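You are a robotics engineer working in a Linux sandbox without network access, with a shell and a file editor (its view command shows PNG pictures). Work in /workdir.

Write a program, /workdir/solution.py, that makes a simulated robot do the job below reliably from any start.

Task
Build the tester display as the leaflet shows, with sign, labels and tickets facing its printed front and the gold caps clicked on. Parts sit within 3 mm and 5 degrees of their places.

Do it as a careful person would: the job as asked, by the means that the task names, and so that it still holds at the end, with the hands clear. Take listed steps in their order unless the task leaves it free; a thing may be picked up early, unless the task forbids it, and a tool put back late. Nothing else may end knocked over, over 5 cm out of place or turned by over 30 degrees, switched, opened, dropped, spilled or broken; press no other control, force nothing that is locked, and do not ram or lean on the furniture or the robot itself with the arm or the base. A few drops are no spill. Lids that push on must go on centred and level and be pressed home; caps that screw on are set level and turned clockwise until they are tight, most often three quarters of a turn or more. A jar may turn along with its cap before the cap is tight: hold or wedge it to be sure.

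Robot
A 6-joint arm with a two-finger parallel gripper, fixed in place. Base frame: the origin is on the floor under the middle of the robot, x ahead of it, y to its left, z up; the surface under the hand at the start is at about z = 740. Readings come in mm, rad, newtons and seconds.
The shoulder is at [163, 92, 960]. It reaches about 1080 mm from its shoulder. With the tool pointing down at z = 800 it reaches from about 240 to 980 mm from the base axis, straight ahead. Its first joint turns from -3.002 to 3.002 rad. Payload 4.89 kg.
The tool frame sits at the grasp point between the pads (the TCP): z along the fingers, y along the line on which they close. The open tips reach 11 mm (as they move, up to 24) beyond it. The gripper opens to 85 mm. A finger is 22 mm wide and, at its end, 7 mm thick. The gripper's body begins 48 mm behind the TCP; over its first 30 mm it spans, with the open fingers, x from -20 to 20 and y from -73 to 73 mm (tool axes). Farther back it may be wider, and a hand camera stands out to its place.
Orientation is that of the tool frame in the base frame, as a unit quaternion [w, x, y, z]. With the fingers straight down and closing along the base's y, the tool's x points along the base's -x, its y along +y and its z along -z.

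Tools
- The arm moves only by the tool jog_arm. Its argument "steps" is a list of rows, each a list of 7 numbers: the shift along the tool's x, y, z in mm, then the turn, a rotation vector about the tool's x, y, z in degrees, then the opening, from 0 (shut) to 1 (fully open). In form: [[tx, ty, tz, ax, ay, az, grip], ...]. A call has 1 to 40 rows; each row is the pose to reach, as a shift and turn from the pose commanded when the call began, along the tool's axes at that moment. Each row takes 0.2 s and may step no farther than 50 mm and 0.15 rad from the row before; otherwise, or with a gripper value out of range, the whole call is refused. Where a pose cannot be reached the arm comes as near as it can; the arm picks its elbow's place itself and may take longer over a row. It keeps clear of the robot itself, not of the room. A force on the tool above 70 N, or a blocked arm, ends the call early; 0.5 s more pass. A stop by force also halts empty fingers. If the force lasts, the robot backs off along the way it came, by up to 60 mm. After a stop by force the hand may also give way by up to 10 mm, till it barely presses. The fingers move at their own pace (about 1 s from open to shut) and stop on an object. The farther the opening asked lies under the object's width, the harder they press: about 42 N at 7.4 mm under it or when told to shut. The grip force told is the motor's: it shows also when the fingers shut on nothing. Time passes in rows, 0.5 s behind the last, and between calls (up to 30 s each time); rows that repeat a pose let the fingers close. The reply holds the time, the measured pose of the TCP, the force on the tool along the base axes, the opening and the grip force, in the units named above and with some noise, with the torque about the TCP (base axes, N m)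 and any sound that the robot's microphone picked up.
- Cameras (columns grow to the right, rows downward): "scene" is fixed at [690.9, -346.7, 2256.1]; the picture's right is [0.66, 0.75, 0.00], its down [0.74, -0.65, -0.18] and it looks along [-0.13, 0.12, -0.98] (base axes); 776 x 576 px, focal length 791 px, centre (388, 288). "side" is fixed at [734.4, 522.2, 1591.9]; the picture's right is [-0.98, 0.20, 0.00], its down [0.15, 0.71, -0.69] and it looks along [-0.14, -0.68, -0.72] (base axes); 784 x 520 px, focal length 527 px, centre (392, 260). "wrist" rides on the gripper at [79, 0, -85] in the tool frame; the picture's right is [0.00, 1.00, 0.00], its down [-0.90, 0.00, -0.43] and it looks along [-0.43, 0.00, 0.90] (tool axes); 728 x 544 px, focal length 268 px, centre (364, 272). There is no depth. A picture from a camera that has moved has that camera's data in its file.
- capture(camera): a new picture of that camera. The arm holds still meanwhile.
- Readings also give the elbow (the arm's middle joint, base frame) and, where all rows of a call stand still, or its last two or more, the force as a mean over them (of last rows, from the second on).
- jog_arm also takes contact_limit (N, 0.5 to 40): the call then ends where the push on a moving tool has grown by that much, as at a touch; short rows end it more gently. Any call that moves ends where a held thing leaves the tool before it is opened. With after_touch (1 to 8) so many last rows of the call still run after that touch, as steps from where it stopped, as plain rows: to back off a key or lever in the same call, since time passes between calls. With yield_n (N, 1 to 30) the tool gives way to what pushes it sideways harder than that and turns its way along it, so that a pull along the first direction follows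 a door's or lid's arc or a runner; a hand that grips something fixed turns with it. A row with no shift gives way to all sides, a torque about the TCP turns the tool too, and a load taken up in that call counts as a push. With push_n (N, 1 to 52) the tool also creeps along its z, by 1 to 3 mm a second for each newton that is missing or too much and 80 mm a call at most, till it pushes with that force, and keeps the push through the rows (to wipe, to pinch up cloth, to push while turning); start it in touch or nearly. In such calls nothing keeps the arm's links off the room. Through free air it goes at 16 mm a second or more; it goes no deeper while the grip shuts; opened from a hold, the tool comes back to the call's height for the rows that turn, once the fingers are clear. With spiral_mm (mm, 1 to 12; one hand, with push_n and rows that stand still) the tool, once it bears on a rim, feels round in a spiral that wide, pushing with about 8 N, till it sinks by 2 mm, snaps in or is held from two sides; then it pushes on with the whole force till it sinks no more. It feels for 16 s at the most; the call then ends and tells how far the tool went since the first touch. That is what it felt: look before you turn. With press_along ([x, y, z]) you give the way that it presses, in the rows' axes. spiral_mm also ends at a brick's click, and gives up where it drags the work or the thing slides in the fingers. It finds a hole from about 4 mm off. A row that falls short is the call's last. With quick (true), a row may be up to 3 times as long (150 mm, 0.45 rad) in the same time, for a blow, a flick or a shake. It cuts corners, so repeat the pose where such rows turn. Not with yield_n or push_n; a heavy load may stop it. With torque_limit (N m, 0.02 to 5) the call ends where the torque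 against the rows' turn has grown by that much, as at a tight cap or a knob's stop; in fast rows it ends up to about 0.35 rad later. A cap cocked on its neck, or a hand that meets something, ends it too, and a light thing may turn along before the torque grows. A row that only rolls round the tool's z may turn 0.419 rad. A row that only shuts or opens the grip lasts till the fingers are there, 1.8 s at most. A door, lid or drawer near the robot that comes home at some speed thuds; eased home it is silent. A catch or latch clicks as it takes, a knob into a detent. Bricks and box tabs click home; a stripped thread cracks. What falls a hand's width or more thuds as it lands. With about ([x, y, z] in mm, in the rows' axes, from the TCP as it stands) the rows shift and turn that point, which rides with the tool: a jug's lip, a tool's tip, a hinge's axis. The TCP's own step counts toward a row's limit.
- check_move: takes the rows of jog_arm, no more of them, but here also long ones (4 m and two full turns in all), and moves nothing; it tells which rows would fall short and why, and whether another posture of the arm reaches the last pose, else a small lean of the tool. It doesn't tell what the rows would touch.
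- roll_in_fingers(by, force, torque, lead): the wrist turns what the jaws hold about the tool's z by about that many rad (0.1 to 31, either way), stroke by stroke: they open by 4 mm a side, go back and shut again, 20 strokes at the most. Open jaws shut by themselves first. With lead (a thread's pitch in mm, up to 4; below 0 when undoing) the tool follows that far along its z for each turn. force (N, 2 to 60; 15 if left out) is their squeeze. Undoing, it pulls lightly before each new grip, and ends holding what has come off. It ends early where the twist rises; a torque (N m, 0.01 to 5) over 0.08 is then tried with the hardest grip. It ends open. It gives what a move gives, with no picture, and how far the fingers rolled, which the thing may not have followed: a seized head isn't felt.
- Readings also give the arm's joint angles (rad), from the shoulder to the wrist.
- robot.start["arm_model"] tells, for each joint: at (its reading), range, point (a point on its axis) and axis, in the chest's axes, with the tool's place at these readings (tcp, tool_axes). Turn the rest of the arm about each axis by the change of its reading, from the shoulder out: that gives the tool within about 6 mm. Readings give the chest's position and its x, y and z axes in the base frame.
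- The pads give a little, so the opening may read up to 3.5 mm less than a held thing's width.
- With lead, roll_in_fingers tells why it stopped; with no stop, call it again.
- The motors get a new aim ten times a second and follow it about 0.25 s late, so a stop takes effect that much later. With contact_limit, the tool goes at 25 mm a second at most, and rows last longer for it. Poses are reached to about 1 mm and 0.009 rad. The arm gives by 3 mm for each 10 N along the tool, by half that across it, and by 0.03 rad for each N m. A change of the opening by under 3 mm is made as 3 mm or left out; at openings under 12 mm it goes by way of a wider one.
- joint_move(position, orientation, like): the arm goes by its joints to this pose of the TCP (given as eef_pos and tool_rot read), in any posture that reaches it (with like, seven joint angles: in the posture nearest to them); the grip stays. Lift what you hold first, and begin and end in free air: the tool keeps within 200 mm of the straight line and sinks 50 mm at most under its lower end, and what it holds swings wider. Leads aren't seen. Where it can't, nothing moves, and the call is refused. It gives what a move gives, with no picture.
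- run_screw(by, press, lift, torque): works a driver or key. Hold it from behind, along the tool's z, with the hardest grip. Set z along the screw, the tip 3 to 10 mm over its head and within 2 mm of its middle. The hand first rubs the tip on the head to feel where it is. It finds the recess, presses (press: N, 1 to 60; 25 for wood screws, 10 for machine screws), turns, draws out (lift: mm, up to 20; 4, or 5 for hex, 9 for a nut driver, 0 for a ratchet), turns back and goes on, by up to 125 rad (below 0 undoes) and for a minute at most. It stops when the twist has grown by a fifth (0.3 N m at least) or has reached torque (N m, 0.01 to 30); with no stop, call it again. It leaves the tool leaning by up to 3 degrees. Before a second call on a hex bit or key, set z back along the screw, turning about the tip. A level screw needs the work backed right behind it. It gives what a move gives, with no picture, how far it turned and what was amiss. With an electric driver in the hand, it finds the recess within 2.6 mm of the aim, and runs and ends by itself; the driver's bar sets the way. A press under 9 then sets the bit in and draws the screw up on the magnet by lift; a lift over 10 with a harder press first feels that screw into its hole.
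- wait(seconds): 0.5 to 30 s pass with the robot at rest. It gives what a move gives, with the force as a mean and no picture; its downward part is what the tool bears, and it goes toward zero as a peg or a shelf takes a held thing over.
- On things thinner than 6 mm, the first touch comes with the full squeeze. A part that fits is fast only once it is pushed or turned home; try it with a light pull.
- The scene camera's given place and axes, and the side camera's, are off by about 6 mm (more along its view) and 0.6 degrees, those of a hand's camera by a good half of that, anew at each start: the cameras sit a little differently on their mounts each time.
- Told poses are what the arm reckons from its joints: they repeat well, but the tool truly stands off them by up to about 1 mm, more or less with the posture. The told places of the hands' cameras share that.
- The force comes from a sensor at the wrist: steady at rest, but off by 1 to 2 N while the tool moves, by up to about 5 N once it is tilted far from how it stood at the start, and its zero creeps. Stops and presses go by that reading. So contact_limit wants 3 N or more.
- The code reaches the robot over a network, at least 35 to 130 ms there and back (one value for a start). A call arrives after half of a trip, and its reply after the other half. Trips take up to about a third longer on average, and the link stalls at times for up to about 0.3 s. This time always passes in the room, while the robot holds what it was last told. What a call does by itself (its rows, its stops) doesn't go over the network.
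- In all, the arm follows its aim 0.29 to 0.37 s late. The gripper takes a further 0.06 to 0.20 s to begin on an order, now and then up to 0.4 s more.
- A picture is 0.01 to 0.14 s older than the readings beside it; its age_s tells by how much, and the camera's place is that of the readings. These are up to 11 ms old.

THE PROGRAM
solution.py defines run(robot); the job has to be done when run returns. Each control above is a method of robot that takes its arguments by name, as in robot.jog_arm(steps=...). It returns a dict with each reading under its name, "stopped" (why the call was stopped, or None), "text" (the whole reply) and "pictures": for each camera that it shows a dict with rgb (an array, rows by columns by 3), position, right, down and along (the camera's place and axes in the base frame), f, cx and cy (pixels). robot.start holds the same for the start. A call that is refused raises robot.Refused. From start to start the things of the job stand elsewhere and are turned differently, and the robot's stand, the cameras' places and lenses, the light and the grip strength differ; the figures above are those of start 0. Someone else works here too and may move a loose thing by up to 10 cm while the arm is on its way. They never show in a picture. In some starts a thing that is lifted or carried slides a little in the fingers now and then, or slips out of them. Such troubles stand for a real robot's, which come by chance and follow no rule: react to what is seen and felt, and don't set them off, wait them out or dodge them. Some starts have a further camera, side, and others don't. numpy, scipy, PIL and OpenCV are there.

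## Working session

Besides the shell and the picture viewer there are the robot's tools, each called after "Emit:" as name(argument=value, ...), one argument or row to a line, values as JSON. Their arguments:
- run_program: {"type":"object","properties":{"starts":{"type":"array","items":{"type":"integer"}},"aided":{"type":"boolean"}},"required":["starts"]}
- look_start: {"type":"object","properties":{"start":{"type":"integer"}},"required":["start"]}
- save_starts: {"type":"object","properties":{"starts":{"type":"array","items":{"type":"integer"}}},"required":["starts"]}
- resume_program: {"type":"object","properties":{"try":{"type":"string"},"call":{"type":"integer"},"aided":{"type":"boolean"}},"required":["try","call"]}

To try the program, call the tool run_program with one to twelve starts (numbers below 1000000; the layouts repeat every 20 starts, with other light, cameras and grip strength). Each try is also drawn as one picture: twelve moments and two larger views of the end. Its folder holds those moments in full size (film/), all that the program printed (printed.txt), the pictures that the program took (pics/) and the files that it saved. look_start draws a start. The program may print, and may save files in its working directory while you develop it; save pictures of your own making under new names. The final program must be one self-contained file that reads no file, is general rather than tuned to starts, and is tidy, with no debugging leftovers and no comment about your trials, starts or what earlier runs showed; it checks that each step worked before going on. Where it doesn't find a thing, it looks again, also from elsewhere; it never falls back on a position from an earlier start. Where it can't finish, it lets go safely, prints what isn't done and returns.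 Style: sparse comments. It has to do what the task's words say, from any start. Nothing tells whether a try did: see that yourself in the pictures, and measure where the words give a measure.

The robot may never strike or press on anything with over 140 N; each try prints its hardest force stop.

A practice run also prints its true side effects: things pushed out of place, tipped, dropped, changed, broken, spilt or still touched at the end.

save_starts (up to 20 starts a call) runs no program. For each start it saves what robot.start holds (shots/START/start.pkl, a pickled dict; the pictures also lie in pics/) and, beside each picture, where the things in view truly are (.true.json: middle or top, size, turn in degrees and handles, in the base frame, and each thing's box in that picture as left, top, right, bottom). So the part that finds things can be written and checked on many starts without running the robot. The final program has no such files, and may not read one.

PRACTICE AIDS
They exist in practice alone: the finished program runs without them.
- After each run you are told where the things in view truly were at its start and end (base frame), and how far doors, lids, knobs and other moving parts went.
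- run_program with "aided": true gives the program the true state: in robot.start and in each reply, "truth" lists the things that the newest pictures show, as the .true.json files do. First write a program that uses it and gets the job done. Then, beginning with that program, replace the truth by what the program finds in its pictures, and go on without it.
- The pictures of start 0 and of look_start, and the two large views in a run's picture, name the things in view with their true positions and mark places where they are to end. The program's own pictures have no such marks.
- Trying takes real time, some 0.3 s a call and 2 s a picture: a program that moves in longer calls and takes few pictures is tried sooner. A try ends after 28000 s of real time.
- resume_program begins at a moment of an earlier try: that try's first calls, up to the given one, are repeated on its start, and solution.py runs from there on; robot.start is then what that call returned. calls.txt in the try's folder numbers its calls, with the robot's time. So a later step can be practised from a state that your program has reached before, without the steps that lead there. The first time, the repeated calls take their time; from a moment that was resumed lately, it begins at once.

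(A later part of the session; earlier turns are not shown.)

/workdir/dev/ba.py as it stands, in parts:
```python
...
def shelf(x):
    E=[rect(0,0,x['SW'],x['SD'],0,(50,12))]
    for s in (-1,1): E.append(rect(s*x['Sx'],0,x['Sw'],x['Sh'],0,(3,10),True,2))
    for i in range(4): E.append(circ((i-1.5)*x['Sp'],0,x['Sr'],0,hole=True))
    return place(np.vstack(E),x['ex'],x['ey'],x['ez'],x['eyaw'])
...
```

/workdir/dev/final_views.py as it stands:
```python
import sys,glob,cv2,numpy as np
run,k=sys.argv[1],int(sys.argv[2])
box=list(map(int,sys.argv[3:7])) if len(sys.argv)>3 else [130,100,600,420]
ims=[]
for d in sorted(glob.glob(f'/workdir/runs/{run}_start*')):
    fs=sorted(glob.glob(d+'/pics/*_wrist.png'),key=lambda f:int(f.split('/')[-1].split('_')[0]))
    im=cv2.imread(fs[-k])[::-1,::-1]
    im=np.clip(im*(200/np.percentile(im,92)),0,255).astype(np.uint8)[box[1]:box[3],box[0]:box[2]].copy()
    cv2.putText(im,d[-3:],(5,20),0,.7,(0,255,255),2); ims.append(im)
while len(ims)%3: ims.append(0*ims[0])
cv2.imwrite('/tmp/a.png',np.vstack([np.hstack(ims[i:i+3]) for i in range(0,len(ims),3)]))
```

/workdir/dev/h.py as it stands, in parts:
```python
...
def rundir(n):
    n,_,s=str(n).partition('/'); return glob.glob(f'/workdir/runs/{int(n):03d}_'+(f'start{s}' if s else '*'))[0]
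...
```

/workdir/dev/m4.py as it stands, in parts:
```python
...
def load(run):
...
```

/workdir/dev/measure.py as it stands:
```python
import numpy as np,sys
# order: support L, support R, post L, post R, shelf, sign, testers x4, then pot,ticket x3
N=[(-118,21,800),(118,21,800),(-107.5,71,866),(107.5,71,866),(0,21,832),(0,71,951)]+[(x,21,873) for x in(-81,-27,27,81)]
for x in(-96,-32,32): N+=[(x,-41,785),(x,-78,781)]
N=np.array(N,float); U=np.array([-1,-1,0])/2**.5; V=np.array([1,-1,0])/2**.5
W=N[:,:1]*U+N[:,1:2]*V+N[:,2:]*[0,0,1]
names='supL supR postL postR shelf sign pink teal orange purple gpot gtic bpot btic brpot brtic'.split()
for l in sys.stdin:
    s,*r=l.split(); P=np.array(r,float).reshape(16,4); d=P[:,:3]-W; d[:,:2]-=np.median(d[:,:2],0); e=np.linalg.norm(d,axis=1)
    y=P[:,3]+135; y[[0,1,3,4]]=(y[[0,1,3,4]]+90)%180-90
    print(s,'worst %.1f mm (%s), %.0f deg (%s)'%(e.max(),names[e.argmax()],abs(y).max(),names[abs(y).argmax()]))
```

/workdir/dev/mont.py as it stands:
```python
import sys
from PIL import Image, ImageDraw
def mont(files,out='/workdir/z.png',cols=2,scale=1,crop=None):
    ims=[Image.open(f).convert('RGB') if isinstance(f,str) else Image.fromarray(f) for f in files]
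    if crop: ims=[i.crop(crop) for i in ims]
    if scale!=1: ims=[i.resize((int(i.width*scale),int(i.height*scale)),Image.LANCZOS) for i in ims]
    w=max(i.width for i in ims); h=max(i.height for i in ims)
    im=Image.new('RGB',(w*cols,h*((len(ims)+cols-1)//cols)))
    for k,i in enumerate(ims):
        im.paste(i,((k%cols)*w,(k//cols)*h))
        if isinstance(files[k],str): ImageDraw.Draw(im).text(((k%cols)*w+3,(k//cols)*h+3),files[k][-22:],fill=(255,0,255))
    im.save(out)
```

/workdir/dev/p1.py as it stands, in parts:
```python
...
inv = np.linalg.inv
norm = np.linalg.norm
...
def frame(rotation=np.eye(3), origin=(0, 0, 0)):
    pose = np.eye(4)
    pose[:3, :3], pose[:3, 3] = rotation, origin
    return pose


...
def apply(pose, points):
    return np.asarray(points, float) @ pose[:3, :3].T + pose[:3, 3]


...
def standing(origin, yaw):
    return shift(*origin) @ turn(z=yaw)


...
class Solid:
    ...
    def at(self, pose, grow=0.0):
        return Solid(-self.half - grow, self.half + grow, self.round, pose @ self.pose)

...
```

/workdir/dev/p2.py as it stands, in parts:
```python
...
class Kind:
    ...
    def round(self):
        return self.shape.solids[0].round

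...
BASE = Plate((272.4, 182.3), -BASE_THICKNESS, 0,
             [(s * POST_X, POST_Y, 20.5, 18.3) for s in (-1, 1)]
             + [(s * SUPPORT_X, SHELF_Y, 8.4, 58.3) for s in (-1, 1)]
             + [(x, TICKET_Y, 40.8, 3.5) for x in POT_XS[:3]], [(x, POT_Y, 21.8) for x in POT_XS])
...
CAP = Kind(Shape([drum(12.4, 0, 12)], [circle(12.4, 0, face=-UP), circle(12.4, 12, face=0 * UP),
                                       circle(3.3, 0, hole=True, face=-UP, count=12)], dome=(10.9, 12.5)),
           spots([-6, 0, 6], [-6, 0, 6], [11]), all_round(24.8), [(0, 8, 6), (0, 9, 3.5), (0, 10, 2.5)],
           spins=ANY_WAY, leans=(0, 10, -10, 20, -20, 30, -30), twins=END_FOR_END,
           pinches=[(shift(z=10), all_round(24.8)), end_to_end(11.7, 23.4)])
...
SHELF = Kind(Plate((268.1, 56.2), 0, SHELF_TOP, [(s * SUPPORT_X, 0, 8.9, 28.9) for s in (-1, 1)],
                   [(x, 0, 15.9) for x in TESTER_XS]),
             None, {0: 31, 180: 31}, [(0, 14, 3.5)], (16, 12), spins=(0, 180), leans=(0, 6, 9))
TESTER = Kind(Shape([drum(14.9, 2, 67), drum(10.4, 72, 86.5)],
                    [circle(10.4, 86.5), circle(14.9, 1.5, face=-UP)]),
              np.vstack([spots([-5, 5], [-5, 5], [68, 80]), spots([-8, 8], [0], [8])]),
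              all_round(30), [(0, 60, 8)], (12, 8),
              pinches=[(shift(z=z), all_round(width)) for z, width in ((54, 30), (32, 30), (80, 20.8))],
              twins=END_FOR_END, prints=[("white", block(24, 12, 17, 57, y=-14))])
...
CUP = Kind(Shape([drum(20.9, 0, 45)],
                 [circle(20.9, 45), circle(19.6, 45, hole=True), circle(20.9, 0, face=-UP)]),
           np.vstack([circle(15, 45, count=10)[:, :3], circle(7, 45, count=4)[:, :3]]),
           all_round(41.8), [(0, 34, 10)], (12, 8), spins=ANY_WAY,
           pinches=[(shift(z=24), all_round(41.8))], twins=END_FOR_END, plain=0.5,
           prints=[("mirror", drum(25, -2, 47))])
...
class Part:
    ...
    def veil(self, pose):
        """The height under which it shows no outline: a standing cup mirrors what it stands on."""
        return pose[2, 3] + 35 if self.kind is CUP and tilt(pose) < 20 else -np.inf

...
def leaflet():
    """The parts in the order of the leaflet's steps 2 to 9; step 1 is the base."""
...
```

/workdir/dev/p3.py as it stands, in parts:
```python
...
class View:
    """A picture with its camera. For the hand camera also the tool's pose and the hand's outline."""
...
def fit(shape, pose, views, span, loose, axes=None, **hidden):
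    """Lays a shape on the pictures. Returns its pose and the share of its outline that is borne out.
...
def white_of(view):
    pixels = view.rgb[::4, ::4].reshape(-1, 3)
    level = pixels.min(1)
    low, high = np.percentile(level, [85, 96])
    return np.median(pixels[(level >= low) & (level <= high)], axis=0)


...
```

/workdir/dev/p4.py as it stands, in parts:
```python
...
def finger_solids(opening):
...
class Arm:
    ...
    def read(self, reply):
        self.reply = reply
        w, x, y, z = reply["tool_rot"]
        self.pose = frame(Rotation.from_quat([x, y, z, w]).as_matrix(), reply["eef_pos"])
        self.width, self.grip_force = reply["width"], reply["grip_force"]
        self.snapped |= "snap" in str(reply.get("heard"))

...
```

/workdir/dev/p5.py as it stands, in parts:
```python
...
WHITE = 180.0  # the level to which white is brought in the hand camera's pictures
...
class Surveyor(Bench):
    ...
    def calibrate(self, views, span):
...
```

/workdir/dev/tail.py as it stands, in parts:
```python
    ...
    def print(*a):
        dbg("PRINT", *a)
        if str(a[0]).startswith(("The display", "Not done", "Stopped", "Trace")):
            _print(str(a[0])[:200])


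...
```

```bash
cd /workdir; python3 dev/final_views.py 059 4 130 270 600 420; cp /tmp/a.png /tmp/b.png; python3 dev/final_views.py 059 3 130 200 600 470; python3 -c "
import cv2,numpy as np
a,b=cv2.imread('/tmp/a.png'),cv2.imread('/tmp/b.png')
rows=[np.vstack([b[150*i:150*i+150],a[270*i:270*i+270]]) for i in range(4)]
cv2.imwrite('/tmp/c.png',cv2.resize(np.vstack(rows),None,fx=.85,fy=.85,interpolation=cv2.INTER_AREA))"; python3 dev/measure.py <<'E'
312 716 -319 800 -135 549 -486 800 -135 743 -362 866 -135 592 -515 866 45 632 -403 832 -135 668 -439 951 -135 689 -346 873 -134 652 -384 873 -135 612 -422 873 -136 575 -461 873 -136 656 -292 785 -136 630 -265 781 -134 612 -337 785 -134 585 -310 781 -134 566 -381 785 -136 540 -356 781 -134
313 716 -249 800 -135 549 -416 800 -135 744 -292 866 -135 591 -444 866 45 633 -333 832 -135 667 -367 951 -135 691 -276 873 -135 652 -314 873 -135 614 -352 873 -134 576 -391 873 -136 657 -221 785 -136 630 -195 781 -134 611 -266 785 -135 585 -239 781 -134 566 -311 785 -136 539 -285 781 -134
314 822 -213 800 -135 655 -380 800 -135 849 -256 866 -135 698 -409 866 45 738 -297 832 -135 773 -333 951 -135 796 -240 873 -134 757 -278 873 -135 719 -317 873 -135 680 -354 873 -135 761 -185 785 -135 736 -159 781 -134 716 -231 785 -135 691 -205 781 -134 671 -275 785 -134 646 -250 781 -134
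315 716 -249 800 -135 548 -416 800 -135 743 -292 866 -135 591 -444 866 45 633 -333 832 -135 668 -368 951 -135 690 -276 873 -135 652 -314 873 -137 614 -351 873 -135 574 -390 873 -136 657 -221 785 -136 630 -194 781 -134 611 -265 785 -134 584 -240 781 -134 566 -311 785 -134 540 -285 781 -134
316 751 -143 800 -135 584 -310 800 -135 779 -186 866 -135 627 -338 866 45 668 -227 832 -135 703 -262 951 -135 726 -170 873 -133 687 -208 873 -136 649 -246 873 -135 611 -285 873 -135 691 -114 785 -136 665 -89 781 -134 647 -159 785 -137 620 -134 781 -134 602 -205 785 -135 575 -179 781 -134
317 751 -213 800 -135 584 -381 800 -135 779 -256 866 -135 627 -409 866 45 668 -297 832 -135 702 -333 951 -135 724 -239 873 -135 687 -278 873 -134 648 -315 873 -134 611 -355 873 -135 691 -185 785 -135 665 -159 781 -134 646 -231 785 -135 620 -204 781 -134 601 -275 785 -135 575 -250 781 -134
318 822 -355 800 -135 655 -522 800 -135 850 -397 866 -135 698 -550 866 45 739 -439 832 -135 773 -474 951 -135 797 -382 873 -133 758 -420 873 -133 719 -459 873 -135 682 -496 873 -136 762 -327 785 -136 736 -301 781 -134 716 -373 785 -135 691 -346 781 -134 672 -417 785 -134 645 -391 781 -134
319 787 -179 800 -135 619 -345 800 -135 814 -221 866 -135 662 -373 866 45 703 -262 832 45 738 -297 951 -135 760 -205 873 -134 722 -243 873 -135 683 -281 873 -134 646 -319 873 -135 726 -151 785 -135 701 -124 781 -134 681 -196 785 -134 655 -169 781 -134 635 -241 785 -135 610 -215 781 -134
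320 715 -178 800 45 549 -345 800 -135 744 -221 866 -135 591 -373 866 46 632 -262 832 -135 667 -297 951 -135 690 -205 873 -135 652 -243 873 -135 613 -282 873 -134 576 -320 873 -135 656 -150 785 -136 630 -124 781 -134 611 -196 785 -135 584 -169 781 -134 565 -241 785 -134 540 -215 781 -134
321 751 -214 800 -135 584 -380 800 -135 779 -256 866 -135 627 -408 866 44 668 -297 832 -135 702 -332 951 -135 725 -240 873 -133 687 -278 873 -136 648 -317 873 -135 610 -355 873 -135 691 -186 785 -135 666 -159 781 -134 646 -231 785 -135 620 -205 781 -134 602 -276 785 -135 575 -250 781 -134
322 715 -249 800 -135 549 -416 800 -135 743 -292 866 -135 591 -444 866 44 632 -333 832 45 667 -368 951 -135 689 -276 873 -135 652 -315 873 -135 614 -353 873 -134 576 -392 873 -135 656 -221 785 -135 630 -195 781 -134 610 -265 785 -135 584 -240 781 -134 565 -312 785 -135 539 -285 781 -134
323 716 -249 800 -135 549 -416 800 -135 744 -292 866 -135 591 -444 866 45 632 -333 832 -135 667 -367 951 -135 690 -276 873 -135 652 -314 873 -135 614 -352 873 -134 576 -391 873 -135 655 -221 785 -135 630 -195 781 -134 611 -266 785 -135 584 -240 781 -134 566 -312 785 -135 539 -285 781 -134
E
ls runs/059_start320; head -5 runs/059_start320/calls.txt | cut -c1-200; grep -l "left the tool" runs/05[89]_*/printed.txt; grep -c "hasn't clicked" runs/05[89]_*/printed.txt | grep -v ":0"
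```

```text
312 worst 1.3 mm (orange), 1 deg (pink)
313 worst 1.4 mm (pink), 1 deg (orange)
314 worst 1.1 mm (gpot), 1 deg (pink)
315 worst 1.2 mm (purple), 2 deg (teal)
316 worst 1.3 mm (bpot), 2 deg (pink)
317 worst 1.1 mm (purple), 1 deg (teal)
318 worst 1.5 mm (bpot), 2 deg (pink)
319 worst 1.2 mm (brpot), 1 deg (pink)
320 worst 1.4 mm (purple), 1 deg (postR)
321 worst 1.1 mm (sign), 2 deg (pink)
322 worst 2.6 mm (purple), 1 deg (postR)
323 worst 1.4 mm (purple), 1 deg (orange)
calls.txt
film
film.png
pics
printed.txt
solution.py
1 0.1 s capture
2 2.8 s jog_arm
3 2.9 s capture
4 5.5 s jog_arm
5 5.6 s capture
runs/058_start300/printed.txt
runs/059_start312/printed.txt
runs/059_start320/printed.txt
runs/059_start322/printed.txt
runs/059_start323/printed.txt
runs/058_start303/printed.txt:1
runs/058_start306/printed.txt:1
runs/058_start309/printed.txt:2
runs/058_start310/printed.txt:2
runs/059_start312/printed.txt:1
runs/059_start315/printed.txt:1
runs/059_start322/printed.txt:1
```

View /tmp/c.png

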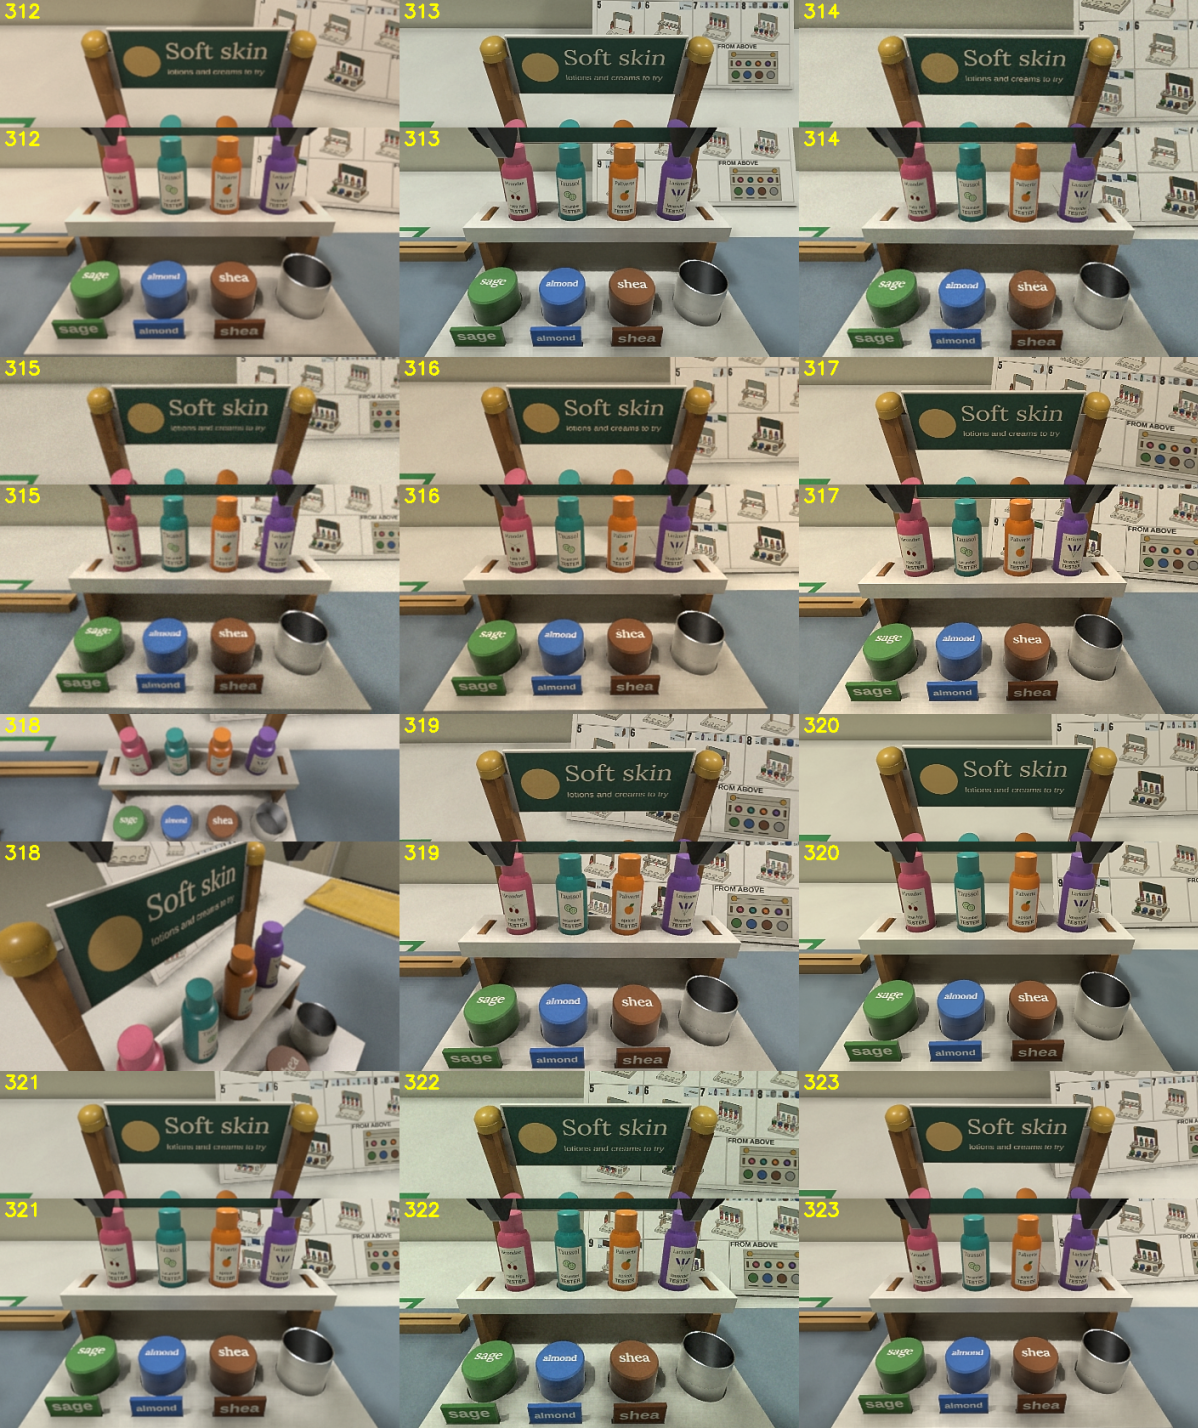

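```bash
cd /workdir; grep -n "^TESTER\|^SHELF" -A7 dev/p2.py | cut -c1-160 | head -40; cat dev/ends.py | head -30; ls -d runs/*/truth | wc -l; ls runs/057_start516/truth | head -3
```

```text
134:SHELF = Kind(Plate((268.1, 56.2), 0, SHELF_TOP, [(s * SUPPORT_X, 0, 8.9, 28.9) for s in (-1, 1)],
135-                   [(x, 0, 15.9) for x in TESTER_XS]),
136-             None, {0: 31, 180: 31}, [(0, 14, 3.5)], (16, 12), spins=(0, 180), leans=(0, 6, 9))
137:TESTER = Kind(Shape([drum(14.9, 2, 67), drum(10.4, 72, 86.5)],
138-                    [circle(10.4, 86.5), circle(14.9, 1.5, face=-UP)]),
139-              np.vstack([spots([-5, 5], [-5, 5], [68, 80]), spots([-8, 8], [0], [8])]),
140-              all_round(30), [(0, 60, 8)], (12, 8),
141-              pinches=[(shift(z=z), all_round(width)) for z, width in ((54, 30), (32, 30), (80, 20.8))],
142-              twins=END_FOR_END, prints=[("white", block(24, 12, 17, 57, y=-14))])
143-POT = Kind(Shape([drum(20.6, 1, 24), drum(21.2, 24, 34.7), drum(20, 34.7, 36)],
144-                 [circle(20, 36), circle(21.2, 34.7), circle(21.2, 24, face=-UP), circle(20.3, 0.3, face=-UP)]),
"""ends.py RUN.. : worst true tilt / yaw error at the end (aided runs), and the troubles printed"""
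import glob,pickle,sys,os,re
for d in sorted(sum([glob.glob('/workdir/runs/'+p+'_*') for p in sys.argv[1:]],[])):
    last={}
    for f in sorted(glob.glob(d+'/truth/*.pkl'))[-6:]:
        for t in pickle.load(open(f,'rb')): last[t['name'],t['centre'][0]>0 and round(t['centre'][1]/60) if 'post' in t['name'] or 'support' in t['name'] else 0]=t
    tl=max(last.values(),key=lambda t:t['tilt'],default=None)
    P=[re.sub(r'^. (#\d+) t=\d+ c=\d+ PRINT ',r'\1 ',l.strip()) for l in open(d+'/dbg.txt') if ' PRINT ' in l and 'is built' not in l]
    P=[re.sub(r'a move stopped \(stopped in row \d+: the held thing left.*','SLIP',p).replace('At the ','').replace("isn't where it was",'moved').replace("hasn't clicked",'noclick').replace('The ','').replace('the ','') for p in P]
    print(d[-3:],'tilt',tl and (tl['tilt'],tl['name']),'|',' '.join(P)[:330])
156
0001.pkl
0003.pkl
0005.pkl
```

```bash
cd /workdir; export OMP_NUM_THREADS=1 OPENBLAS_NUM_THREADS=1; grep -n "class View" -A22 dev/p3.py | head -40; ls runs/059_start322/pics | tail -4; cat $(ls runs/059_start322/pics/*_wrist.json | sort -V | tail -1) | head -c 600
```

```text
3:class View:
4-    """A picture with its camera. For the hand camera also the tool's pose and the hand's outline."""
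5-
6-    def __init__(self, picture):
7-        self.rgb = np.asarray(picture["rgb"], np.float32)
8-        axes = np.array([picture["right"], picture["down"], picture["along"]], float).T
9-        self.told = frame(Rotation.from_matrix(axes).as_matrix(), picture["position"])
10-        self.camera, self.tool, self.blockers = self.told, None, []
11-        self.focal = picture["f"]
12-        self.centre = np.array([picture["cx"], picture["cy"]]) - 0.5
13-
14-    def project(self, points, camera=None):
15-        camera = self.camera if camera is None else camera
16-        local = (points - camera[:3, 3]) @ camera[:3, :3]
17-        return local[..., :2] / np.maximum(local[..., 2:], 1e-3) * self.focal + self.centre
18-
19-    def shows(self, points, blockers=(), border=4):
20-        pixels = self.project(points)
21-        size = np.array(self.rgb.shape[1::-1])
22-        seen = ((pixels > border) & (pixels < size - border)).all(1)
23-        for solid in (*self.blockers, *blockers):
24-            seen &= ~solid.hides(self.camera[:3, 3], points)
25-        return seen
593_wrist.json
593_wrist.png
595_wrist.json
595_wrist.png
{"position": [520.7, -222.5, 1136.7], "right": [0.706, 0.7082, -0.0016], "down": [0.5372, -0.534, 0.6529], "along": [0.4616, -0.4618, -0.7575], "f": 267.6, "cx": 364.0, "cy": 272.0, "age_s": 0.056}
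```

```bash
cd /workdir; export OMP_NUM_THREADS=1 OPENBLAS_NUM_THREADS=1; cat > /tmp/m.py <<'E'
exec(open('/workdir/dev/h.py').read())
LEVEL=0
def go(run,shelf):
    fs=sorted(glob.glob(rundir(run)+'/pics/*_wrist.png'),key=lambda f:int(os.path.basename(f).split('_')[0]))[-5:]
    views=[]
    for f in fs:
        d=json.load(open(f[:-3]+'json')); d['rgb']=cv2.imread(f)[...,::-1]; v=View(d); v.rgb*=WHITE/white_of(v)[1]
        v.tool=v.told@inv(frame(np.array([[0,1,0],[-.9,0,-.43],[-.43,0,.9]]).T/np.array([1,.9974,.9974]),(79,0,-85)))
        v.blockers=[s.at(v.tool,3) for s in finger_solids(86)]; views.append(v)
    base=standing((shelf[0]-21/2**.5,shelf[1]+21/2**.5,775),-135); parts=leaflet()
    for span in (9,2):
        things=[s.at(base@p.place) for p in parts for s in p.kind.shape.bulk]
        fits=[fit(BASE,base,[v],(span,span,.7*span,0,0,span/8),(20,20,9,1,1,2),blockers=things) for v in views]
        good=[(v,p) for v,(p,s) in zip(views,fits) if s>.5]
        err,base=calibrate(*zip(*good),base)
        for v in views: v.camera=v.told@err
    print(run,len(good),'views')
    for p in parts:
        if p.kind in (TESTER,SHELF,CAP,CUP):
            others=[s.at(base@q.place) for q in parts if q is not p for s in q.kind.shape.bulk]
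            pose,share=fit(p.kind.shape,base@p.place,views,(2,2,2,0,0,0),(4,4,3,.5,.5,0 if p.kind.round else 1),blockers=others,floor=p.veil(base@p.place) if p.kind is not TESTER else (base@p.place)[2,3]+13)
            m=p.kind.shape.middle; d=apply(inv(base@p.place)@pose,m)-m
            print('  ',p.name,d.round(1),'%.1f mm'%norm(d),'share %.2f'%share)
go('059/322',(632,-333))
E
python3 /tmp/m.py
```

```text
059/322 5 views
   left cap [ 0.4 -0.3 -0.3] 0.5 mm share 0.80
   right cap [ 0.3 -0.2 -0.4] 0.5 mm share 0.82
   shelf [0.3 0.5 0.2] 0.6 mm share 0.89
   pink tester [0.9 0.4 0.9] 1.4 mm share 0.90
   teal tester [0.9 0.9 0.9] 1.6 mm share 0.93
   orange tester [0.4 1.1 0.8] 1.4 mm share 0.92
   purple tester [0.7 1.2 0.8] 1.6 mm share 0.90
   steel cup [0.5 0.8 0.1] 1.0 mm share 0.77
```

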